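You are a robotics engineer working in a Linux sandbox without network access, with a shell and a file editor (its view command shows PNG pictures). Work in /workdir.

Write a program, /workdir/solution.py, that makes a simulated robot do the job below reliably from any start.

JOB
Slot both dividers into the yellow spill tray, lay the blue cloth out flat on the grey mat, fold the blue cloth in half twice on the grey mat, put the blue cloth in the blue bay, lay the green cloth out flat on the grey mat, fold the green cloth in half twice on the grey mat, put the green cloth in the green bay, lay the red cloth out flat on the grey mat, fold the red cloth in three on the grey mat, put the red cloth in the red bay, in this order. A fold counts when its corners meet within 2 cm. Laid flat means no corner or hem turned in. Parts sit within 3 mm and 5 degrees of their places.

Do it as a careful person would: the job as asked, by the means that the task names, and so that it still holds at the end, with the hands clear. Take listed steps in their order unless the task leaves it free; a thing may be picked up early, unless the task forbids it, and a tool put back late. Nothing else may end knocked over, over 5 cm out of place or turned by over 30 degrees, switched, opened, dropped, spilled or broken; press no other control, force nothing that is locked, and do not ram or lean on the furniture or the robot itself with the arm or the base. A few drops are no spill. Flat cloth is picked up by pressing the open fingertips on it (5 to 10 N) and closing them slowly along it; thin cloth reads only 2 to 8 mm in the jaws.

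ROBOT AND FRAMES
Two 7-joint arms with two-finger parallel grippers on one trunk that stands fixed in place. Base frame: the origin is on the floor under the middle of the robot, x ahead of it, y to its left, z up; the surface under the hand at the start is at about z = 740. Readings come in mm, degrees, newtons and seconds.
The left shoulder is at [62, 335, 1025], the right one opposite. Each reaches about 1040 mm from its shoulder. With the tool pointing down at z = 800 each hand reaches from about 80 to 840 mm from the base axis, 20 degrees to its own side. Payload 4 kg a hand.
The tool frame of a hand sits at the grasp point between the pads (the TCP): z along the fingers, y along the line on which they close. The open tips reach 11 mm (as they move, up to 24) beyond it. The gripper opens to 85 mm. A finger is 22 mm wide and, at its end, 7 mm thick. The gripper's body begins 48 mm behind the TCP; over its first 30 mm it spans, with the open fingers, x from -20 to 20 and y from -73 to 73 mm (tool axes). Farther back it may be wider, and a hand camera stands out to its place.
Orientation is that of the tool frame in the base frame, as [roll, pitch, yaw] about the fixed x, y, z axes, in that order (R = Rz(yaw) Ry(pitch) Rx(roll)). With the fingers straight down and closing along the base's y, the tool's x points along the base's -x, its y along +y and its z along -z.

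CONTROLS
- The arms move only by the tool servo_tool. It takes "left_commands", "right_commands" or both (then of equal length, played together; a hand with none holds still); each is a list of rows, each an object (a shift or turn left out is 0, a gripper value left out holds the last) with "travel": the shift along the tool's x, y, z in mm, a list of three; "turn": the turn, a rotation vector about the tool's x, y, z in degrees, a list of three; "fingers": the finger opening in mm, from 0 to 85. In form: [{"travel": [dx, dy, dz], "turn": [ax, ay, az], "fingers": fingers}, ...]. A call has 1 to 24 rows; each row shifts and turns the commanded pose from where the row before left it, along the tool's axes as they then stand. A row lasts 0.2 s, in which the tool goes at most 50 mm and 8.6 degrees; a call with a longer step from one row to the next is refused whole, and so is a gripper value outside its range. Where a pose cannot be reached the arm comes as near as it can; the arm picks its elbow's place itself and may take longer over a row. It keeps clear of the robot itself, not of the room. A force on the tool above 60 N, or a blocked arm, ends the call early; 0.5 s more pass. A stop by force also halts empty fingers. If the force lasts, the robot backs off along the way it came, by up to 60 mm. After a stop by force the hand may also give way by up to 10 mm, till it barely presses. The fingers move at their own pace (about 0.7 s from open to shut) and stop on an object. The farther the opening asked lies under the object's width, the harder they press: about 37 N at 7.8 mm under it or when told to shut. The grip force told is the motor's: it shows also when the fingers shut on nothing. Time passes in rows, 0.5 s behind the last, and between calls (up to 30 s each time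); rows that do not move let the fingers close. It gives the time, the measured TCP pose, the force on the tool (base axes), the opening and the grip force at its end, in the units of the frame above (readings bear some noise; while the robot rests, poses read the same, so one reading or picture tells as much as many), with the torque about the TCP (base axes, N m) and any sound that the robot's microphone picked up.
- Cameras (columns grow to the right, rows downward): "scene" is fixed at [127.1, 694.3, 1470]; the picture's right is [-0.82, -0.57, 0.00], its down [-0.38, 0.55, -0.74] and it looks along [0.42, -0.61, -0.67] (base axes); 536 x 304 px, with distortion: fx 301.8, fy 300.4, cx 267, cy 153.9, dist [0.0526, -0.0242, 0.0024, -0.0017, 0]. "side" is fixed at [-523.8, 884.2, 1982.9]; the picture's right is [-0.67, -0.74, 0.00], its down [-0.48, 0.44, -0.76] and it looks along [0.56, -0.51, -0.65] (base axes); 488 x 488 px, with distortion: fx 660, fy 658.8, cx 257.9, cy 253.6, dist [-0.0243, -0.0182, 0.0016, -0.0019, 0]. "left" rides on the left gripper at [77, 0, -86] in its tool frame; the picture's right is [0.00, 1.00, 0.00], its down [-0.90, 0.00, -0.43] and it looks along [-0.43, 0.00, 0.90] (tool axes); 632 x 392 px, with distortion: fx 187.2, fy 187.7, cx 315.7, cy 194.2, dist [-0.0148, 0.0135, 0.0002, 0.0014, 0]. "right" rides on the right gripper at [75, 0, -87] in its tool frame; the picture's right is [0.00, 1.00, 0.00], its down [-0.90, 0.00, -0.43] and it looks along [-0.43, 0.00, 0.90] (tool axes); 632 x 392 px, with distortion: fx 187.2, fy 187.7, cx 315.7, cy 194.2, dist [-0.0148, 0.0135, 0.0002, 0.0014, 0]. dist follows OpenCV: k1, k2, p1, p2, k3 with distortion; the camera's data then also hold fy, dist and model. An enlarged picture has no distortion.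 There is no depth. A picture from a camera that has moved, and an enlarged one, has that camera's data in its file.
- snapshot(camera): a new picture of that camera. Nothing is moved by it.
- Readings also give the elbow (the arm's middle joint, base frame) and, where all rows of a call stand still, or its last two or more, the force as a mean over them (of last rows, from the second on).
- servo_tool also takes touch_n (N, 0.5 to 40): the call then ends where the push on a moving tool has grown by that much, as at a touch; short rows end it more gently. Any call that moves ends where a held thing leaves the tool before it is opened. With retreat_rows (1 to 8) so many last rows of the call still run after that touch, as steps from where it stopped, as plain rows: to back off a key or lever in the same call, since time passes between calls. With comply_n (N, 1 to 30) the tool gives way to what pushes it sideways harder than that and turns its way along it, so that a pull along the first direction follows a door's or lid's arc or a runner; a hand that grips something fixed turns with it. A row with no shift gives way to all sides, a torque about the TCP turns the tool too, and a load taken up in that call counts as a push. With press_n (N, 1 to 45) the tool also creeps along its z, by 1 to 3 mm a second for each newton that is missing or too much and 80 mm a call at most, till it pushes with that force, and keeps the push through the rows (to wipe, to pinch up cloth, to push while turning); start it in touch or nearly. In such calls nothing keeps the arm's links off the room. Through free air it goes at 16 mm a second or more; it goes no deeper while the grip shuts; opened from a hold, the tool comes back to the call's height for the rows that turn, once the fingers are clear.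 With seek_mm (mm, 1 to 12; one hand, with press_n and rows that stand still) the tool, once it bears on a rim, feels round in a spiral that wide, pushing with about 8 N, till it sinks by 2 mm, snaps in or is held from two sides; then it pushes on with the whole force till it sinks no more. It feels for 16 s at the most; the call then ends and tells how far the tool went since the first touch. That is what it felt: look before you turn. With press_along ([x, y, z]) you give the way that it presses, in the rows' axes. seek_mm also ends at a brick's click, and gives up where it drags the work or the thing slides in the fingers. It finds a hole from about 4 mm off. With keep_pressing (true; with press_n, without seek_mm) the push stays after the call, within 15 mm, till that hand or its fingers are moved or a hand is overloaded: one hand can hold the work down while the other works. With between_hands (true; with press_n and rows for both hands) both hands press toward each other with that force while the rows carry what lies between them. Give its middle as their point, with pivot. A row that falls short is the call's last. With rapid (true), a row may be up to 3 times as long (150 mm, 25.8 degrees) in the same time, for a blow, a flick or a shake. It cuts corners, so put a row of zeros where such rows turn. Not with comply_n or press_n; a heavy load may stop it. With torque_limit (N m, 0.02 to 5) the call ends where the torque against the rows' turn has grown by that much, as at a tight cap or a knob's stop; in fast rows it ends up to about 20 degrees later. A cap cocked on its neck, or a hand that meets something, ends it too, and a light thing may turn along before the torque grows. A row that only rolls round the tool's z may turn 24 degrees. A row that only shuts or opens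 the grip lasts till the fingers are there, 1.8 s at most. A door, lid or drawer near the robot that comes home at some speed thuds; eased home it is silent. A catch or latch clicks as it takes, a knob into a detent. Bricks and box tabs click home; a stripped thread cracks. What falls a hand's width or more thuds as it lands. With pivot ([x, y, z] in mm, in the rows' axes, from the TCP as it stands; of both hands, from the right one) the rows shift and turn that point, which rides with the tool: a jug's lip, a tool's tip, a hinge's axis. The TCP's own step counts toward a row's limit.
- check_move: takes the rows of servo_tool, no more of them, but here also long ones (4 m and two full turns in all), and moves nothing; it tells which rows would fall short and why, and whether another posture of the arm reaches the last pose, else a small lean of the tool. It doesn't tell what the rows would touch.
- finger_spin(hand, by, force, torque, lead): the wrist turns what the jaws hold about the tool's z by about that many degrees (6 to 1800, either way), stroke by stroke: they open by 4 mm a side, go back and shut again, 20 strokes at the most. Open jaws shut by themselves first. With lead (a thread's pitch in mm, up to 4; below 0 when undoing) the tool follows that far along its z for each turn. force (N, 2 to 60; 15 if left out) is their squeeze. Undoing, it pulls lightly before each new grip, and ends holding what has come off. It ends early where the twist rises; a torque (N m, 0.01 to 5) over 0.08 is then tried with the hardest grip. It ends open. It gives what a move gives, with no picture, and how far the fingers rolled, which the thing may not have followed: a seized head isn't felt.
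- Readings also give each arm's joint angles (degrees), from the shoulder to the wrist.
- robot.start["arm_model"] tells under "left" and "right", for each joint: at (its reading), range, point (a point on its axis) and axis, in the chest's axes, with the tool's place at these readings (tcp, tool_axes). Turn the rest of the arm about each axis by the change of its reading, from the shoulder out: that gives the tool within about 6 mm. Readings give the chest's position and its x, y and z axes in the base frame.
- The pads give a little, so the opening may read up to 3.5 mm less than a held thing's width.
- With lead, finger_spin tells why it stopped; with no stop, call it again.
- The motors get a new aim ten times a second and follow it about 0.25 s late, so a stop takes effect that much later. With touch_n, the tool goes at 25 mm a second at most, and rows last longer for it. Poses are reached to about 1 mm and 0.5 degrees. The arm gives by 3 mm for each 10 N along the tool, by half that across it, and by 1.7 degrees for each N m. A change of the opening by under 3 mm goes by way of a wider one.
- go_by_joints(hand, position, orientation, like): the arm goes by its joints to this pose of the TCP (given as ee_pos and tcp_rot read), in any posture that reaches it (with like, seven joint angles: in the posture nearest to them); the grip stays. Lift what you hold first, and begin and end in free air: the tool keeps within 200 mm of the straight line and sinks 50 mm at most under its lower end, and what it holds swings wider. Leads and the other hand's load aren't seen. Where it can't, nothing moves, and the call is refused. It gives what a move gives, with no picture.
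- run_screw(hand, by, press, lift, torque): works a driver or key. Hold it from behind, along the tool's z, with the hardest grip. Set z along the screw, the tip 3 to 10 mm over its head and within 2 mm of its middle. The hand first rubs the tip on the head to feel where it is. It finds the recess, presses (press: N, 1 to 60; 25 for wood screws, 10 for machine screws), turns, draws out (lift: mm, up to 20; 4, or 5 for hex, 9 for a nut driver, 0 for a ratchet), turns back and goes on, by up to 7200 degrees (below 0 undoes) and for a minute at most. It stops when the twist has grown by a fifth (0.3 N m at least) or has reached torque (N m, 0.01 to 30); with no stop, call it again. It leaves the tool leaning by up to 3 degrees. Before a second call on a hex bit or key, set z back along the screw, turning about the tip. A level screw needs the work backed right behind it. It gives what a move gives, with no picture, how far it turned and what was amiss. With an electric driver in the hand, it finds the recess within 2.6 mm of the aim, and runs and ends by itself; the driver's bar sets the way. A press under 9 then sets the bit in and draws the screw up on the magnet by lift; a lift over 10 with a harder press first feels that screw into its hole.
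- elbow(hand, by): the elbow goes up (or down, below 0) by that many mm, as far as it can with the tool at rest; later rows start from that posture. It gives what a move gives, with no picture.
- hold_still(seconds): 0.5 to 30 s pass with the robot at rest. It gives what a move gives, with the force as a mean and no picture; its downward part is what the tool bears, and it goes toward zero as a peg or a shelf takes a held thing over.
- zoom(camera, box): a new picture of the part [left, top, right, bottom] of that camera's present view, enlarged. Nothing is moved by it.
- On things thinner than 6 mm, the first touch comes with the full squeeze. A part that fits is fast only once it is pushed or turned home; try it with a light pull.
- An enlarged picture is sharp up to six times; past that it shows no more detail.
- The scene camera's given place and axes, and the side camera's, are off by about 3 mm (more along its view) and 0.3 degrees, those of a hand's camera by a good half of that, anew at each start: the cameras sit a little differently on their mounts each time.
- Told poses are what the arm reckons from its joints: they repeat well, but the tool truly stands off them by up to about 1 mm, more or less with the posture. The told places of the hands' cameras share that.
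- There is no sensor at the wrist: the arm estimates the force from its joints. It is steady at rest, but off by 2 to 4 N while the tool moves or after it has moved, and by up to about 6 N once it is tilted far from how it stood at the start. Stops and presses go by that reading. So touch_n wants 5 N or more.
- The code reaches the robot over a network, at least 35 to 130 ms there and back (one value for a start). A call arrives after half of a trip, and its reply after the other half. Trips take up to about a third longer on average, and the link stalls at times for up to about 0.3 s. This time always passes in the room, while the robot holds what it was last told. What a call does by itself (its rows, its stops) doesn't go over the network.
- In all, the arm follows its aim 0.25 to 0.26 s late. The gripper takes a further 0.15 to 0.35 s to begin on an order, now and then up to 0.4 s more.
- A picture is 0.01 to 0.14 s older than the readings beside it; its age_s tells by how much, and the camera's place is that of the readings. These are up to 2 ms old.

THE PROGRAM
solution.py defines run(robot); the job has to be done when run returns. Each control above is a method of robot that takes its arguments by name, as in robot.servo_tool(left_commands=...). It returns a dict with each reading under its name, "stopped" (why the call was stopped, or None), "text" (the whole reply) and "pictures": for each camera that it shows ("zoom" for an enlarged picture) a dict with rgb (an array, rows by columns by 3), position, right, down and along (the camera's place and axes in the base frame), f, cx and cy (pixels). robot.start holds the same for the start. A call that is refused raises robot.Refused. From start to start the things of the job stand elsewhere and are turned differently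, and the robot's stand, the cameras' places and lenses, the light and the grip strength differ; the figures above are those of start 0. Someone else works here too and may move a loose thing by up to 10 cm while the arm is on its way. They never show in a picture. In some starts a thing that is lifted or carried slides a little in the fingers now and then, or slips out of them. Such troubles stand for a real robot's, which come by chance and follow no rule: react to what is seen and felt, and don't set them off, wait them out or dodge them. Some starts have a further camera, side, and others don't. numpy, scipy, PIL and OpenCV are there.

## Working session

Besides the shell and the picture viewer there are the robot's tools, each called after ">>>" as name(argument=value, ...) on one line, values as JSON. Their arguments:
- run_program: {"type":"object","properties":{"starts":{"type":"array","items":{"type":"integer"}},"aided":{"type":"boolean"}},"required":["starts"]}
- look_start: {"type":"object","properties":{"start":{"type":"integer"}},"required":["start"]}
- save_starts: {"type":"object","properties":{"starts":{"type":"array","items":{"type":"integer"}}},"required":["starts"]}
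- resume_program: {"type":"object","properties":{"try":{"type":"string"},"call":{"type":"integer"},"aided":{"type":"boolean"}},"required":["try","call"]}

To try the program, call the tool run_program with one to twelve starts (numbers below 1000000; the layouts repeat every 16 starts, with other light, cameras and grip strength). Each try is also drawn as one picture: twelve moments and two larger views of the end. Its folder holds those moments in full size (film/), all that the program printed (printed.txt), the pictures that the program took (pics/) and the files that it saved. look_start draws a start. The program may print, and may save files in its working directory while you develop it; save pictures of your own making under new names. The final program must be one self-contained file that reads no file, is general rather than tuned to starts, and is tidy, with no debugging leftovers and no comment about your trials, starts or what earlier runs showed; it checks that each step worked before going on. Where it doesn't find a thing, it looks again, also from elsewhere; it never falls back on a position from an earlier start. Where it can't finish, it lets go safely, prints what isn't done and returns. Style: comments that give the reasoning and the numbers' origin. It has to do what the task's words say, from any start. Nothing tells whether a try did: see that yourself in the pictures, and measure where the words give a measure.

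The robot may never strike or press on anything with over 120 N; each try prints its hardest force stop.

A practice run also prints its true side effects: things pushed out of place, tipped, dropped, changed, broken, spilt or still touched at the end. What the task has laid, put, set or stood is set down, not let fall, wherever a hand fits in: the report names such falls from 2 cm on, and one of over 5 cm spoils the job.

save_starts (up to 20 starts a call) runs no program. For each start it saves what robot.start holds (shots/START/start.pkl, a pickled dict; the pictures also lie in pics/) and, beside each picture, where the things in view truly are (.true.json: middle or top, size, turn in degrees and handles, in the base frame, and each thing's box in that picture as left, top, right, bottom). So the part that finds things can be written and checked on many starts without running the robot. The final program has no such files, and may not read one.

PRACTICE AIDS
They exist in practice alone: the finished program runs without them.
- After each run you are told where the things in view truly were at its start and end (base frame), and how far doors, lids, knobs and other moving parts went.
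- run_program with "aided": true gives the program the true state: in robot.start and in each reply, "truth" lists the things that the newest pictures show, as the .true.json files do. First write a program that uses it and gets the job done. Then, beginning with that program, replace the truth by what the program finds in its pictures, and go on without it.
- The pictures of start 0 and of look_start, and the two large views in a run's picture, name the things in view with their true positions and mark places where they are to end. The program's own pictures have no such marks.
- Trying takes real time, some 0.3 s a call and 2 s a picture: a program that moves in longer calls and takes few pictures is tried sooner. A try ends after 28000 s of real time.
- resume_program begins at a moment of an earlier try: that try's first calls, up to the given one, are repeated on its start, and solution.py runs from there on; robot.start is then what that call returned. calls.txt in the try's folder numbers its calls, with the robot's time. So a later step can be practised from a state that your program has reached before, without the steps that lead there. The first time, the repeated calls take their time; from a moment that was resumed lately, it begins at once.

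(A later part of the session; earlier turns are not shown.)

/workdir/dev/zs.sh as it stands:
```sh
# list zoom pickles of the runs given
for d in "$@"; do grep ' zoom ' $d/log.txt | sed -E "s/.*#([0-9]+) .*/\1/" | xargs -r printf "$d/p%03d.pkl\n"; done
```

>>> run_program(starts=[0,1,2,3,4,5,6,9,10,11], aided=true)

```text
start 0: the program ran to its end; ended at 140 s after 59 calls; force stops 0; side effects: none; picture: runs/009_start0/film.png
truly, at the start (base frame, mm): long divider middle [787.0, -132.0, 760.0], turned -90.0 degrees; short divider middle [673.0, -217.0, 765.0], turned -84.0 degrees; blue cloth middle [387.0, 435.0, 757.0], its own corners [[378.0, 500.0, 741.0], [314.0, 404.0, 743.0], [398.0, 325.0, 743.0], [471.0, 517.0, 741.0]], 36% lying open; grey mat top [425.0, 60.0, 741.0], turned -90.0 degrees; blue bay top [369.0, -222.0, 744.0], turned -90.0 degrees; green cloth middle [704.0, 400.0, 755.0], its own corners [[713.0, 438.0, 741.0], [775.0, 392.0, 741.0], [700.0, 462.0, 773.0], [620.0, 463.0, 741.0]], 26% lying open; green bay top [540.0, -222.0, 744.0], turned -90.0 degrees; red cloth middle [686.0, 115.0, 758.0], its own corners [[669.0, 129.0, 741.0], [765.0, 20.0, 742.0], [666.0, 57.0, 781.0], [664.0, 231.0, 742.0]], 27% lying open; red bay top [455.0, -374.0, 744.0], turned -90.0 degrees; spill tray middle [455.0, -290.0, 757.0], turned -90.0 degrees; divider stand middle [694.0, -214.0, 748.0], turned -84.0 degrees
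truly, at the end (base frame, mm): long divider middle [787.0, -132.0, 760.0], turned -90.0 degrees; short divider middle [673.0, -217.0, 765.0], turned -84.0 degrees; blue cloth middle [429.0, 74.0, 747.0], its own corners [[295.0, 113.0, 743.0], [525.0, 225.0, 752.0], [351.0, 106.0, 745.0], [421.0, -87.0, 757.0]], 58% lying open; grey mat top [425.0, 60.0, 741.0], turned -90.0 degrees; blue bay top [369.0, -222.0, 744.0], turned -90.0 degrees; green cloth middle [704.0, 400.0, 755.0], its own corners [[713.0, 438.0, 741.0], [775.0, 392.0, 741.0], [700.0, 462.0, 773.0], [620.0, 463.0, 741.0]], 26% lying open; green bay top [540.0, -222.0, 744.0], turned -90.0 degrees; red cloth middle [686.0, 115.0, 758.0], its own corners [[669.0, 129.0, 741.0], [765.0, 20.0, 742.0], [666.0, 57.0, 781.0], [664.0, 231.0, 742.0]], 27% lying open; red bay top [455.0, -374.0, 744.0], turned -90.0 degrees; spill tray middle [455.0, -290.0, 757.0], turned -90.0 degrees; divider stand middle [694.0, -214.0, 748.0], turned -84.0 degrees

start 1: the program ran to its end; ended at 149 s after 58 calls; force stops 0; side effects: none; picture: runs/009_start1/film.png
truly, at the start (base frame, mm): long divider middle [771.0, -281.0, 765.0], turned -108.0 degrees; short divider middle [729.0, -267.0, 765.0], turned -108.0 degrees; blue cloth middle [445.0, 393.0, 754.0], its own corners [[407.0, 454.0, 741.0], [381.0, 362.0, 741.0], [520.0, 265.0, 746.0], [518.0, 496.0, 741.0]], 48% lying open; grey mat top [475.0, 10.0, 741.0], turned -90.0 degrees; blue bay top [419.0, -272.0, 744.0], turned -90.0 degrees; green cloth middle [697.0, 333.0, 754.0], its own corners [[696.0, 364.0, 741.0], [770.0, 334.0, 741.0], [719.0, 409.0, 769.0], [597.0, 367.0, 741.0]], 27% lying open; green bay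 top [590.0, -272.0, 744.0], turned -90.0 degrees; red cloth middle [757.0, 106.0, 757.0], its own corners [[735.0, 132.0, 741.0], [772.0, -6.0, 742.0], [715.0, 162.0, 759.0], [721.0, 220.0, 741.0]], 23% lying open; red bay top [505.0, -424.0, 744.0], turned -90.0 degrees; spill tray middle [505.0, -340.0, 757.0], turned -90.0 degrees; divider stand middle [750.0, -274.0, 748.0], turned -108.0 degrees
truly, at the end (base frame, mm): long divider middle [771.0, -281.0, 765.0], turned -108.0 degrees; short divider middle [729.0, -267.0, 765.0], turned -108.0 degrees; blue cloth middle [479.0, 7.0, 743.0], its own corners [[600.0, 134.0, 753.0], [601.0, -120.0, 754.0], [353.0, -121.0, 742.0], [356.0, 135.0, 752.0]], 96% lying open; grey mat top [475.0, 10.0, 741.0], turned -90.0 degrees; blue bay top [419.0, -272.0, 744.0], turned -90.0 degrees; green cloth middle [697.0, 333.0, 754.0], its own corners [[696.0, 364.0, 741.0], [770.0, 334.0, 741.0], [719.0, 409.0, 769.0], [597.0, 367.0, 741.0]], 27% lying open; green bay top [590.0, -272.0, 744.0], turned -90.0 degrees; red cloth middle [757.0, 106.0, 757.0], its own corners [[735.0, 132.0, 741.0], [772.0, -6.0, 742.0], [715.0, 162.0, 759.0], [721.0, 220.0, 741.0]], 23% lying open; red bay top [505.0, -424.0, 744.0], turned -90.0 degrees; spill tray middle [505.0, -340.0, 757.0], turned -90.0 degrees; divider stand middle [750.0, -274.0, 748.0], turned -108.0 degrees

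start 2: the program ran to its end; ended at 174 s after 71 calls; force stops 0; side effects: none; picture: runs/009_start2/film.png
truly, at the start (base frame, mm): long divider middle [758.0, -299.0, 765.0], turned -95.0 degrees; short divider middle [714.0, -295.0, 765.0], turned -95.0 degrees; blue cloth middle [423.0, 335.0, 757.0], its own corners [[426.0, 369.0, 742.0], [373.0, 296.0, 741.0], [430.0, 255.0, 741.0], [505.0, 408.0, 742.0]], 26% lying open; grey mat top [475.0, -40.0, 741.0], turned -90.0 degrees; blue bay top [419.0, -322.0, 744.0], turned -90.0 degrees; green cloth middle [791.0, 272.0, 755.0], its own corners [[807.0, 308.0, 741.0], [870.0, 258.0, 741.0], [794.0, 340.0, 770.0], [675.0, 303.0, 741.0]], 26% lying open; green bay top [590.0, -322.0, 744.0], turned -90.0 degrees; red cloth middle [712.0, 9.0, 757.0], its own corners [[698.0, 31.0, 741.0], [723.0, -98.0, 742.0], [687.0, 24.0, 774.0], [672.0, 127.0, 741.0]], 25% lying open; red bay top [505.0, -474.0, 744.0], turned -90.0 degrees; spill tray middle [505.0, -390.0, 757.0], turned -90.0 degrees; divider stand middle [736.0, -297.0, 748.0], turned -95.0 degrees
truly, at the end (base frame, mm): long divider middle [758.0, -299.0, 765.0], turned -95.0 degrees; short divider middle [714.0, -295.0, 765.0], turned -95.0 degrees; blue cloth middle [466.0, -14.0, 745.0], its own corners [[531.0, 151.0, 741.0], [330.0, 26.0, 744.0], [445.0, -199.0, 748.0], [438.0, 32.0, 752.0]], 69% lying open; grey mat top [475.0, -40.0, 741.0], turned -90.0 degrees; blue bay top [419.0, -332.0, 744.0], turned -89.0 degrees; green cloth middle [791.0, 272.0, 755.0], its own corners [[807.0, 308.0, 741.0], [870.0, 258.0, 741.0], [794.0, 340.0, 770.0], [675.0, 303.0, 741.0]], 26% lying open; green bay top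 [590.0, -330.0, 744.0], turned -89.0 degrees; red cloth middle [712.0, 9.0, 757.0], its own corners [[698.0, 31.0, 741.0], [723.0, -98.0, 742.0], [687.0, 24.0, 774.0], [672.0, 127.0, 741.0]], 25% lying open; red bay top [507.0, -483.0, 744.0], turned -89.0 degrees; spill tray middle [505.0, -399.0, 757.0], turned -89.0 degrees; divider stand middle [736.0, -297.0, 748.0], turned -95.0 degrees

start 3: the program ran to its end; ended at 144 s after 61 calls; force stops 0; side effects: none; picture: runs/009_start3/film.png
truly, at the start (base frame, mm): long divider middle [781.0, -309.0, 765.0], turned -108.0 degrees; short divider middle [739.0, -296.0, 765.0], turned -108.0 degrees; blue cloth middle [442.0, 313.0, 757.0], its own corners [[404.0, 375.0, 741.0], [380.0, 275.0, 741.0], [542.0, 212.0, 741.0], [488.0, 426.0, 741.0]], 43% lying open; grey mat top [475.0, 10.0, 741.0], turned -90.0 degrees; blue bay top [419.0, -272.0, 744.0], turned -90.0 degrees; green cloth middle [723.0, 342.0, 758.0], its own corners [[736.0, 378.0, 741.0], [780.0, 289.0, 760.0], [753.0, 373.0, 789.0], [622.0, 386.0, 741.0]], 25% lying open; green bay top [590.0, -272.0, 744.0], turned -90.0 degrees; red cloth middle [721.0, 88.0, 759.0], its own corners [[682.0, 117.0, 741.0], [738.0, -8.0, 742.0], [687.0, 78.0, 785.0], [667.0, 195.0, 741.0]], 24% lying open; red bay top [505.0, -424.0, 744.0], turned -90.0 degrees; spill tray middle [505.0, -340.0, 757.0], turned -90.0 degrees; divider stand middle [760.0, -302.0, 748.0], turned -108.0 degrees
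truly, at the end (base frame, mm): long divider middle [781.0, -309.0, 765.0], turned -108.0 degrees; short divider middle [739.0, -296.0, 765.0], turned -108.0 degrees; blue cloth middle [474.0, 2.0, 743.0], its own corners [[346.0, -128.0, 742.0], [348.0, 130.0, 742.0], [597.0, 127.0, 750.0], [598.0, -127.0, 747.0]], 100% lying open; grey mat top [475.0, 10.0, 741.0], turned -90.0 degrees; blue bay top [419.0, -272.0, 744.0], turned -90.0 degrees; green cloth middle [723.0, 342.0, 758.0], its own corners [[736.0, 378.0, 741.0], [780.0, 289.0, 760.0], [753.0, 373.0, 789.0], [622.0, 386.0, 741.0]], 25% lying open; green bay top [590.0, -272.0, 744.0], turned -90.0 degrees; red cloth middle [721.0, 88.0, 759.0], its own corners [[682.0, 117.0, 741.0], [738.0, -8.0, 742.0], [687.0, 78.0, 785.0], [667.0, 195.0, 741.0]], 24% lying open; red bay top [505.0, -424.0, 744.0], turned -90.0 degrees; spill tray middle [505.0, -340.0, 757.0], turned -90.0 degrees; divider stand middle [760.0, -302.0, 748.0], turned -108.0 degrees

start 4: the program ran to its end; ended at 150 s after 62 calls; force stops 0; side effects: none; picture: runs/009_start4/film.png
truly, at the start (base frame, mm): long divider middle [751.0, -164.0, 760.0], turned -78.0 degrees; short divider middle [623.0, -165.0, 765.0], turned -87.0 degrees; blue cloth middle [387.0, 436.0, 759.0], its own corners [[368.0, 489.0, 741.0], [326.0, 406.0, 741.0], [416.0, 316.0, 742.0], [457.0, 512.0, 741.0]], 38% lying open; grey mat top [375.0, 110.0, 741.0], turned -90.0 degrees; blue bay top [319.0, -172.0, 744.0], turned -90.0 degrees; green cloth middle [664.0, 370.0, 756.0], its own corners [[679.0, 399.0, 741.0], [723.0, 331.0, 751.0], [671.0, 432.0, 776.0], [573.0, 435.0, 741.0]], 25% lying open; green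 bay top [490.0, -172.0, 744.0], turned -90.0 degrees; red cloth middle [610.0, 176.0, 758.0], its own corners [[587.0, 196.0, 741.0], [643.0, 82.0, 742.0], [571.0, 225.0, 768.0], [570.0, 296.0, 741.0]], 23% lying open; red bay top [405.0, -324.0, 744.0], turned -90.0 degrees; spill tray middle [405.0, -240.0, 757.0], turned -90.0 degrees; divider stand middle [644.0, -164.0, 748.0], turned -87.0 degrees
truly, at the end (base frame, mm): long divider middle [751.0, -164.0, 760.0], turned -78.0 degrees; short divider middle [623.0, -165.0, 765.0], turned -87.0 degrees; blue cloth middle [385.0, 103.0, 743.0], its own corners [[520.0, -9.0, 747.0], [495.0, 240.0, 745.0], [246.0, 217.0, 745.0], [271.0, -35.0, 742.0]], 99% lying open; grey mat top [375.0, 110.0, 741.0], turned -90.0 degrees; blue bay top [319.0, -183.0, 744.0], turned -90.0 degrees; green cloth middle [664.0, 370.0, 756.0], its own corners [[679.0, 399.0, 741.0], [723.0, 331.0, 751.0], [671.0, 432.0, 776.0], [573.0, 435.0, 741.0]], 25% lying open; green bay top [490.0, -182.0, 744.0], turned -90.0 degrees; red cloth middle [610.0, 176.0, 758.0], its own corners [[587.0, 196.0, 741.0], [643.0, 82.0, 742.0], [571.0, 225.0, 768.0], [570.0, 296.0, 741.0]], 23% lying open; red bay top [405.0, -334.0, 744.0], turned -90.0 degrees; spill tray middle [405.0, -250.0, 757.0], turned -90.0 degrees; divider stand middle [644.0, -164.0, 748.0], turned -87.0 degrees

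start 5: the program ran to its end; ended at 178 s after 70 calls; force stops 0; side effects: none; picture: runs/009_start5/film.png
truly, at the start (base frame, mm): long divider middle [889.0, -279.0, 760.0], turned -86.0 degrees; short divider middle [727.0, -247.0, 765.0], turned -96.0 degrees; blue cloth middle [448.0, 350.0, 755.0], its own corners [[412.0, 415.0, 741.0], [390.0, 321.0, 747.0], [525.0, 230.0, 744.0], [513.0, 457.0, 741.0]], 46% lying open; grey mat top [475.0, 10.0, 741.0], turned -90.0 degrees; blue bay top [419.0, -272.0, 744.0], turned -90.0 degrees; green cloth middle [686.0, 363.0, 754.0], its own corners [[691.0, 402.0, 741.0], [774.0, 373.0, 755.0], [682.0, 422.0, 763.0], [573.0, 361.0, 741.0]], 29% lying open; green bay top [590.0, -272.0, 744.0], turned -90.0 degrees; red cloth middle [800.0, 99.0, 760.0], its own corners [[771.0, 132.0, 741.0], [794.0, -2.0, 742.0], [762.0, 104.0, 780.0], [789.0, 221.0, 741.0]], 26% lying open; red bay top [505.0, -424.0, 744.0], turned -90.0 degrees; spill tray middle [505.0, -340.0, 757.0], turned -90.0 degrees
truly, at the end (base frame, mm): long divider middle [889.0, -279.0, 760.0], turned -86.0 degrees; short divider middle [727.0, -247.0, 765.0], turned -96.0 degrees; blue cloth middle [441.0, -2.0, 749.0], its own corners [[388.0, 63.0, 742.0], [452.0, -145.0, 769.0], [535.0, 31.0, 742.0], [401.0, 150.0, 742.0]], 62% lying open; grey mat top [475.0, 10.0, 741.0], turned -90.0 degrees; blue bay top [418.0, -286.0, 744.0], turned -89.0 degrees; green cloth middle [686.0, 363.0, 754.0], its own corners [[691.0, 402.0, 741.0], [774.0, 373.0, 755.0], [682.0, 422.0, 763.0], [572.0, 363.0, 741.0]], 30% lying open; green bay top [589.0, -282.0, 744.0], turned -89.0 degrees; red cloth middle [800.0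, 99.0, 760.0], its own corners [[771.0, 132.0, 741.0], [794.0, -2.0, 742.0], [762.0, 104.0, 780.0], [789.0, 221.0, 741.0]], 26% lying open; red bay top [507.0, -436.0, 744.0], turned -89.0 degrees; spill tray middle [505.0, -352.0, 757.0], turned -89.0 degrees; divider stand middle [749.0, -249.0, 748.0], turned -96.0 degrees

start 6: the program ran to its end; ended at 155 s after 58 calls; force stops 0; side effects: none; picture: runs/009_start6/film.png
truly, at the start (base frame, mm): long divider middle [815.0, -217.0, 760.0], turned 76.0 degrees; short divider middle [688.0, -235.0, 765.0], turned -99.0 degrees; blue cloth middle [427.0, 450.0, 756.0], its own corners [[401.0, 524.0, 741.0], [378.0, 414.0, 742.0], [456.0, 378.0, 741.0], [508.0, 543.0, 741.0]], 41% lying open; grey mat top [425.0, 60.0, 741.0], turned -90.0 degrees; blue bay top [369.0, -222.0, 744.0], turned -90.0 degrees; green cloth middle [748.0, 392.0, 756.0], its own corners [[770.0, 428.0, 741.0], [806.0, 362.0, 741.0], [759.0, 455.0, 753.0], [674.0, 470.0, 743.0]], 25% lying open; green bay top [540.0, -222.0, 744.0], turned -90.0 degrees; red cloth middle [665.0, 98.0, 760.0], its own corners [[645.0, 123.0, 741.0], [683.0, -16.0, 742.0], [630.0, 66.0, 780.0], [627.0, 209.0, 741.0]], 24% lying open; red bay top [455.0, -374.0, 744.0], turned -90.0 degrees; spill tray middle [455.0, -290.0, 757.0], turned -90.0 degrees; divider stand middle [710.0, -238.0, 748.0], turned -99.0 degrees
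truly, at the end (base frame, mm): long divider middle [815.0, -217.0, 760.0], turned 76.0 degrees; short divider middle [688.0, -235.0, 765.0], turned -99.0 degrees; blue cloth middle [427.0, 64.0, 743.0], its own corners [[545.0, 190.0, 755.0], [543.0, -58.0, 757.0], [303.0, -62.0, 751.0], [300.0, 194.0, 742.0]], 96% lying open; grey mat top [425.0, 60.0, 741.0], turned -90.0 degrees; blue bay top [369.0, -222.0, 744.0], turned -90.0 degrees; green cloth middle [748.0, 392.0, 756.0], its own corners [[770.0, 428.0, 741.0], [806.0, 362.0, 741.0], [759.0, 455.0, 753.0], [674.0, 470.0, 743.0]], 25% lying open; green bay top [540.0, -222.0, 744.0], turned -90.0 degrees; red cloth middle [665.0, 98.0, 760.0], its own corners [[645.0, 123.0, 741.0], [683.0, -16.0, 742.0], [630.0, 66.0, 780.0], [627.0, 209.0, 741.0]], 24% lying open; red bay top [455.0, -374.0, 744.0], turned -90.0 degrees; spill tray middle [455.0, -290.0, 757.0], turned -90.0 degrees; divider stand middle [710.0, -238.0, 748.0], turned -99.0 degrees

start 9: the program ran to its end; ended at 180 s after 69 calls; force stops 0; side effects: none; picture: runs/009_start9/film.png
truly, at the start (base frame, mm): long divider middle [811.0, -153.0, 760.0], turned -128.0 degrees; short divider middle [691.0, -164.0, 765.0], turned -94.0 degrees; blue cloth middle [404.0, 391.0, 756.0], its own corners [[366.0, 468.0, 741.0], [356.0, 356.0, 741.0], [481.0, 275.0, 745.0], [495.0, 463.0, 741.0]], 41% lying open; grey mat top [425.0, 110.0, 741.0], turned -90.0 degrees; blue bay top [369.0, -172.0, 744.0], turned -90.0 degrees; green cloth middle [737.0, 438.0, 753.0], its own corners [[755.0, 484.0, 741.0], [806.0, 422.0, 742.0], [733.0, 502.0, 758.0], [650.0, 500.0, 741.0]], 25% lying open; green bay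 top [540.0, -172.0, 744.0], turned -90.0 degrees; red cloth middle [704.0, 178.0, 758.0], its own corners [[666.0, 199.0, 741.0], [727.0, 85.0, 742.0], [679.0, 218.0, 764.0], [662.0, 293.0, 741.0]], 24% lying open; red bay top [455.0, -324.0, 744.0], turned -90.0 degrees; spill tray middle [455.0, -240.0, 757.0], turned -90.0 degrees; divider stand middle [713.0, -166.0, 748.0], turned -94.0 degrees
truly, at the end (base frame, mm): long divider middle [811.0, -153.0, 760.0], turned -128.0 degrees; short divider middle [691.0, -164.0, 765.0], turned -94.0 degrees; blue cloth middle [440.0, 81.0, 749.0], its own corners [[408.0, 57.0, 763.0], [494.0, 201.0, 742.0], [467.0, 211.0, 755.0], [406.0, 54.0, 744.0]], 38% lying open; grey mat top [425.0, 110.0, 741.0], turned -90.0 degrees; blue bay top [369.0, -183.0, 744.0], turned -90.0 degrees; green cloth middle [737.0, 438.0, 753.0], its own corners [[755.0, 484.0, 741.0], [806.0, 422.0, 742.0], [733.0, 502.0, 758.0], [650.0, 500.0, 741.0]], 25% lying open; green bay top [540.0, -181.0, 744.0], turned -90.0 degrees; red cloth middle [704.0, 178.0, 758.0], its own corners [[666.0, 199.0, 741.0], [727.0, 85.0, 742.0], [679.0, 218.0, 764.0], [662.0, 293.0, 741.0]], 24% lying open; red bay top [456.0, -334.0, 744.0], turned -90.0 degrees; spill tray middle [455.0, -250.0, 757.0], turned -90.0 degrees; divider stand middle [713.0, -166.0, 748.0], turned -94.0 degrees

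start 10: the program ran to its end; ended at 168 s after 67 calls; force stops 0; side effects: none; picture: runs/009_start10/film.png
truly, at the start (base frame, mm): long divider middle [810.0, -235.0, 760.0], turned 65.0 degrees; short divider middle [683.0, -199.0, 765.0], turned -108.0 degrees; blue cloth middle [423.0, 327.0, 755.0], its own corners [[380.0, 354.0, 741.0], [396.0, 276.0, 741.0], [541.0, 249.0, 748.0], [447.0, 450.0, 741.0]], 44% lying open; grey mat top [425.0, 10.0, 741.0], turned -90.0 degrees; blue bay top [369.0, -272.0, 744.0], turned -90.0 degrees; green cloth middle [690.0, 276.0, 753.0], its own corners [[700.0, 311.0, 741.0], [766.0, 276.0, 741.0], [673.0, 338.0, 767.0], [601.0, 334.0, 741.0]], 27% lying open; green bay top [540.0, -272.0, 744.0], turned -90.0 degrees; red cloth middle [713.0, 50.0, 757.0], its own corners [[702.0, 63.0, 741.0], [756.0, -73.0, 742.0], [654.0, 48.0, 761.0], [694.0, 153.0, 741.0]], 25% lying open; red bay top [455.0, -424.0, 744.0], turned -90.0 degrees; spill tray middle [455.0, -340.0, 757.0], turned -90.0 degrees; divider stand middle [704.0, -206.0, 748.0], turned -108.0 degrees
truly, at the end (base frame, mm): long divider middle [810.0, -235.0, 760.0], turned 65.0 degrees; short divider middle [683.0, -199.0, 765.0], turned -108.0 degrees; blue cloth middle [425.0, 8.0, 743.0], its own corners [[555.0, 132.0, 745.0], [299.0, 132.0, 742.0], [302.0, -108.0, 757.0], [555.0, -109.0, 742.0]], 97% lying open; grey mat top [425.0, 10.0, 741.0], turned -90.0 degrees; blue bay top [369.0, -272.0, 744.0], turned -90.0 degrees; green cloth middle [690.0, 276.0, 753.0], its own corners [[700.0, 311.0, 741.0], [766.0, 276.0, 741.0], [673.0, 338.0, 767.0], [601.0, 334.0, 741.0]], 27% lying open; green bay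 top [540.0, -272.0, 744.0], turned -90.0 degrees; red cloth middle [713.0, 50.0, 757.0], its own corners [[702.0, 63.0, 741.0], [756.0, -73.0, 742.0], [654.0, 48.0, 761.0], [694.0, 153.0, 741.0]], 25% lying open; red bay top [455.0, -424.0, 744.0], turned -90.0 degrees; spill tray middle [455.0, -340.0, 757.0], turned -90.0 degrees; divider stand middle [704.0, -206.0, 748.0], turned -108.0 degrees

start 11: the program ran to its end; ended at 175 s after 75 calls; force stops 0; side effects: none; picture: runs/009_start11/film.png
truly, at the start (base frame, mm): long divider middle [826.0, -270.0, 760.0], turned 65.0 degrees; short divider middle [672.0, -232.0, 765.0], turned -95.0 degrees; blue cloth middle [407.0, 258.0, 760.0], its own corners [[386.0, 313.0, 741.0], [324.0, 234.0, 746.0], [409.0, 191.0, 741.0], [453.0, 353.0, 741.0]], 31% lying open; grey mat top [425.0, -40.0, 741.0], turned -90.0 degrees; blue bay top [369.0, -322.0, 744.0], turned -90.0 degrees; green cloth middle [676.0, 305.0, 757.0], its own corners [[665.0, 348.0, 741.0], [744.0, 313.0, 741.0], [706.0, 370.0, 775.0], [554.0, 320.0, 741.0]], 26% lying open; green bay top [540.0, -322.0, 744.0], turned -90.0 degrees; red cloth middle [735.0, -17.0, 759.0], its own corners [[701.0, -2.0, 741.0], [763.0, -130.0, 742.0], [721.0, -29.0, 788.0], [653.0, 47.0, 741.0]], 25% lying open; red bay top [455.0, -474.0, 744.0], turned -90.0 degrees; spill tray middle [455.0, -390.0, 757.0], turned -90.0 degrees; divider stand middle [694.0, -233.0, 748.0], turned -95.0 degrees
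truly, at the end (base frame, mm): long divider middle [826.0, -270.0, 760.0], turned 65.0 degrees; short divider middle [672.0, -232.0, 765.0], turned -95.0 degrees; blue cloth middle [436.0, -18.0, 748.0], its own corners [[457.0, 148.0, 741.0], [421.0, 23.0, 747.0], [419.0, -188.0, 753.0], [465.0, 24.0, 752.0]], 48% lying open; grey mat top [425.0, -40.0, 741.0], turned -90.0 degrees; blue bay top [369.0, -331.0, 744.0], turned -90.0 degrees; green cloth middle [676.0, 305.0, 757.0], its own corners [[665.0, 348.0, 741.0], [744.0, 313.0, 741.0], [706.0, 370.0, 775.0], [554.0, 321.0, 741.0]], 26% lying open; green bay top [540.0, -330.0, 744.0], turned -90.0 degrees; red cloth middle [735.0, -17.0, 759.0], its own corners [[701.0, -2.0, 741.0], [763.0, -130.0, 742.0], [721.0, -29.0, 788.0], [653.0, 47.0, 741.0]], 25% lying open; red bay top [456.0, -483.0, 744.0], turned -90.0 degrees; spill tray middle [455.0, -399.0, 757.0], turned -90.0 degrees; divider stand middle [694.0, -233.0, 748.0], turned -95.0 degrees
```

```bash
cd /workdir; cat runs/009_start2/log.txt | cut -c1-260 | head -60; python3 dev/show.py 7 260 $(bash dev/zs.sh runs/009_start{0,1,2,3,4})
```

```text
   0 /workdir/runs/009_start2
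   0 True 2
   9 #1 t=9.0 {'hand': 'left'} L p=[475.  249.6 961.4] F=[0.4 2.1 1.4] gap=85.3 q=[ 11  20   1  98   0  62 -10] 
  18 #2 t=16.8 {'hand': 'right'} R p=[ 475.5 -329.6  960.6] F=[0.8 0.8 0. ] gap=85.3 q=[-1 19 -1 99  0 61  0] 
  20 #3 t=18.3  L p=[ 375.3  335.2 1051.3] F=[ 0.3 -0.3  1.3] gap=85.3 q=[  3   2   4 104   0  74   2] R p=[ 474.5 -330.   960.8] F=[0.8 1.1 0.3] gap=85.3 q=[ -1  19  -1 100   0  61   0] 
  21 #4 zoom left 
  21 STATE 0.26 803.0 edges [ 88.1  90.2  70.2 170.4] [[426.0, 369.0, 742.0], [373.0, 296.0, 741.0], [430.0, 255.0, 741.0], [505.0, 408.0, 742.0]]
  21 corners [([506.0, 407.0], np.float64(0.6), {-1: 39, 1: 65}), ([432.0, 255.0], np.float64(1.0), {-1: 37, 1: 111})] area 16286.977159666596
  21 OP single 0.6
  25 #5 t=21.1  L p=[498.2 394.1 765.6] F=[-0.9  1.5  1.7] gap=44.4 q=[ -8  41   1 107  -1  32  39] 
  32 #6 t=22.8 {'press_n': 7} L p=[498.6 394.2 763.2] F=[-2.   0.8  7.6] gap=44.8 q=[ -8  42   0 107  -1  32  39] 
  42 #7 t=24.4 {'press_n': 7} L p=[499.4 392.9 765.6] F=[ 0.4 -1.7  7.5] gap=2.4 q=[ -8  41   1 107  -1  32  38] 
  71 #8 t=29.8  L p=[452.6 -95.9 818.5] F=[ 0.5  1.3 -0.1] gap=2.4 q=[ 45  49  -4  74   3  57 -50] 
  78 #9 t=30.9  L p=[ 451.9 -179.3  769.5] F=[-1.1  1.5  2.9] gap=2.4 q=[ 51  61  -3  57   3  62 -54] 
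  82 #10 t=32.1  L p=[ 451.9 -179.1  768.8] F=[-0.4  1.2 -0.2] gap=16.4 q=[ 51  61  -3  57   3  62 -54] 
  87 #11 t=34.1  L p=[ 451.8 -188.9  839.1] F=[0.3 0.2 0.8] gap=30.4 q=[ 52  58  -3  52   2  71 -54] 
  90 #12 t=36.6  L p=[ 428.7  -10.4 1050. ] F=[1.3 0.5 2.3] gap=85.3 q=[ 40  27  -4  71   2  82 -44] R p=[ 474.7 -330.2  960.9] F=[0.2 1.  0.8] gap=85.3 q=[ -1  19  -1 100   0  61   0] 
  92 #13 zoom left single 0.6
  93 STATE 0.59 777.0 edges [220.3 229.   79.6 205.4] [[301.0, -4.0, 743.0], [498.0, 112.0, 756.0], [505.0, 34.0, 742.0], [452.0, -164.0, 755.0]]
  93 corners [([303.0, -5.0], np.float64(0.6), {-1: 184, 1: 45})] area 37824.70451969051
  93 OP L142 b12 p20 h3 s0 102.18373025047201 [{'point': array([315.6,   3.1]), 'inward': array([ 0.6, -0.8]), 'corner': 1, 'uneven': 0.061636511881076335}, {'point': array([433.2,  83.7]), 'inward': array([ 0.6, -0.8]), 'corner': 0, 'uneven': 0.09222281487390
  94 PLAN (0, 55.584835564792144, 12, 52.911235227255276, (90, 90))
 102 #14 t=42.4  L p=[436.3  88.2 770.7] F=[0.5 1.2 1.4] gap=24.4 q=[ 25  44   0 100 -15  43 -48] R p=[313.    1.3 768.2] F=[0.4 1.  4.4] gap=23.7 q=[ 57  36   1 124  22  10 -42] 
 108 #15 t=44.1 {'press_n': 7} L p=[436.1  87.5 768.2] F=[0.4 2.1 5.7] gap=24.4 q=[ 25  44   0 100 -15  43 -48] R p=[313.    1.4 768.1] F=[-0.1  0.5  6.2] gap=23.7 q=[ 57  36   1 124  22  10 -42] 
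 114 #16 t=45.7 {'press_n': 7} L p=[436.9  85.9 768.6] F=[ 0.8 -0.7  7.1] gap=0.0 q=[ 25  44   0 100 -15  42 -48] R p=[313.4   0.3 767.3] F=[ 0.7 -1.4  5.8] gap=0.0 q=[ 57  36   2 124  22  10 -42] 
 118 #17 t=47.2  L p=[435.6  86.9 824.6] F=[-0.2  1.3  1.1] gap=40.0 q=[ 26  38   1  98 -14  50 -50] R p=[313.9   0.4 825.2] F=[ 0.5 -0.7 -1. ] gap=40.0 q=[ 52  28  -4 121  19  21 -39] 
 122 #18 t=50.3  L p=[ 427.9  -40.2 1050.2] F=[0.5 1.2 0.1] gap=85.3 q=[ 43  30  -3  66   2  84 -46] R p=[ 474.6 -329.6  961.1] F=[-0.8 -0.5 -0.3] gap=85.3 q=[-2 20 -2 99  1 61 -1] 
 124 #19 zoom left L142 b12 p20 h3 s0
 124 STATE 0.59 775.0 edges [216.6 226.8  83.1 201.9] [[301.0, -3.0, 746.0], [494.0, 116.0, 750.0], [505.0, 34.0, 742.0], [450.0, -160.0, 753.0]]
 124 corners [([301.0, -2.0], np.float64(0.5), {-1: 199, 1: 50})] area 38354.77903091992
 124 OP L157 b26 p0 h7 s35 129.00547953293938 [{'point': array([316.8,   0.1]), 'inward': array([ 0.5, -0.8]), 'corner': 1, 'uneven': 0.07202868957014537}, {'point': array([446.9,  88.2]), 'inward': array([ 0.5, -0.9]), 'corner': 0, 'uneven': 0.065623890390274
 126 PLAN (0, 55.87775594432091, 12, 66.5459347929156, (90, 90))
 133 #20 t=55.9  L p=[451.1  92.1 770.2] F=[0.4 0.4 0.3] gap=38.4 q=[ 25  45   0  97 -14  45 -46] R p=[314.5  -2.4 768.4] F=[-0.1  0.7  0.2] gap=38.4 q=[ 56  36   1 124  23  10 -45] 
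 140 #21 t=57.7 {'press_n': 7} L p=[451.4  89.6 766.5] F=[0.4 0.3 7.6] gap=39.2 q=[ 25  45   0  98 -14  44 -46] R p=[315.2  -2.5 766.5] F=[-0.8  0.   7.9] gap=38.8 q=[ 57  36   2 124  23  10 -46] 
 146 #22 t=59.2 {'press_n': 7} L p=[452.9  88.7 769. ] F=[ 3.1 -1.3  7.8] gap=2.0 q=[ 25  45   0  97 -14  45 -46] R p=[316.1  -2.1 767.4] F=[ 1.5 -0.9  6.6] gap=2.0 q=[ 57  36   2 124  23  10 -45] 
 162 #23 t=62.7  L p=[ 290.3    8.5 1052.1] F=[0.2 1.2 2.1] gap=1.5 q=[  60    7   15  100  -11   67 -130] R p=[ 290.8 -161.7 1052.1] F=[-0.8  0.7  0.6] gap=1.5 q=[ 23  -7  -1 113 -12  69  69] 
 162    corner in tool left [ 20.  -34.9  13.8] right [-3.7 -0.7  6.5]
 182 #24 t=66.8  L p=[582.6   6.7 774.5] F=[0.7 0.  1.1] gap=1.5 q=[ 32  54  12  75 -28  50 -95] R p=[ 580.5 -160.7  772.8] F=[-0.9  0.8  1.9] gap=1.5 q=[ 12  48   2  89 -20  42  93] 
 187 #25 t=68.0  L p=[582.6   7.  774.4] F=[0.5 0.7 1. ] gap=15.5 q=[ 32  54  12  75 -28  50 -95] R p=[ 579.8 -160.3  773. ] F=[-0.8  0.8  1.5] gap=16.0 q=[ 12  48   2  89 -20  42  93] 
 194 #26 t=70.0  L p=[628.1   6.9 844.5] F=[-0.4  0.2  2.3] gap=29.5 q=[ 30  54  14  61 -25  64 -98] R p=[ 625.5 -160.   843.3] F=[0.6 0.2 0.6] gap=29.5 q=[ 12  47   3  75 -17  57  88] 
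 198 #27 t=73.7  L p=[ 428.8  -40.2 1051.7] F=[-0.3  0.7  1.2] gap=85.3 q=[ 45  30   0  65   0  85 -45] R p=[ 476.2 -330.2  960.7] F=[ 0.4 -0.6  1.7] gap=85.3 q=[ 25  21  35 100 -13  63  14] 
 202 #28 t=76.2 {'hand': 'right'} R p=[ 475.9 -329.5  960.5] F=[1.2 0.6 0.9] gap=85.3 q=[ 1 20  1 99  0 62  0] 
 204 #29 zoom left L157 b26 p0 h7 s35
 204 STATE 0.56 777.0 edges [233.7 206.6 185.6 161.1] [[603.0, -164.0, 746.0], [615.0, 42.0, 757.0], [432.0, 13.0, 747.0], [371.0, -136.0, 742.0]]
 204 corners [([605.0, -167.0], np.float64(1.5), {-1: 215, 1: 26}), ([346.0, -138.0], np.float64(1.5), {-1: 158, 1: 46})] area 37077.027347246476
 204 OP single 1.5
 209 #30 t=79.5  L p=[ 360.6 -132.6  766.8] F=[0.  0.7 2.1] gap=44.0 q=[ 49  52 -14  83  15  48   0] 
 216 #31 t=81.2 {'press_n': 7} L p=[ 360.7 -132.6  764.3] F=[0.6 1.  6.9] gap=44.4 q=[ 49  52 -14  83  15  47   0] 
 222 #32 t=82.8 {'press_n': 7} L p=[ 363.4 -131.9  766.4] F=[4.9 1.2 6.3] gap=2.4 q=[ 49  52 -14  83  15  47   0] 
 251 #33 t=88.3  L p=[447.7  47.2 927.6] F=[0.7 0.  0.5] gap=2.4 q=[ 34  30  -3  90   2  61 -37] 
 269 #34 t=91.2  L p=[ 446.4 -180.3  770.3] F=[-0.5  0.8 -0.4] gap=2.4 q=[ 52  61  -2  58   1  61 -53] 
 274 #35 t=92.4  L p=[ 446.4 -180.2  770.2] F=[-0.2  0.4 -0.1] gap=16.0 q=[ 52  61  -2  58   1  61 -53] 
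 283 #36 t=94.3  L p=[ 445.3 -225.4  839. ] F=[-1.   3.6 -0.8] gap=30.0 q=[ 55  62  -1  43   1  76 -55] 
 287 #37 t=97.0  L p=[ 430.2  -12.3 1053.1] F=[0.1 0.4 1.5] gap=85.3 q=[ 42  28  -2  69   1  84 -44] R p=[ 474.2 -328.9  960.3] F=[0.1 0.7 0.9] gap=85.3 q=[  1  19   1 100   0  61   0] 
 288 #38 zoom left single 1.5
 289 STATE 0.46 775.0 edges [228.5 222.6 141.4 154.9] [[553.0, -8.0, 744.0], [347.0, 75.0, 759.0], [388.0, -60.0, 750.0], [439.0, -206.0, 741.0]]
 289 corners [([553.0, -10.0], np.float64(1.5), {-1: 220, 1: 20}), ([419.0, -227.0], np.float64(1.1), {-1: 248, 1: 47})] area 30753.5345816963
 289 OP L218 b18 p20 h7 s35 136.53745984420857 [{'point': array([ 417.6, -212.5]), 'inward': array([1. , 0.2]), 'corner': 1, 'uneven': 0.1859590382245747}, {'point': array([367.8,   0.6]), 'inward': array([0.9, 0.3]), 'corner': 0, 'uneven': 0.1314779063623908}
 291 PLAN (0, -13.175403901860989, 0, 69.8556372055476, (-90, -90))
 297 #39 t=102.5  L p=[368.    0.1 766.8] F=[0.7 0.  2.1] gap=30.4 q=[ 37  43 -14 105  18  34   8] R p=[ 416.  -213.1  766.8] F=[0.7 0.4 3.1] gap=30.4 q=[ 27  36  12 120 -16  25 -79] 
```

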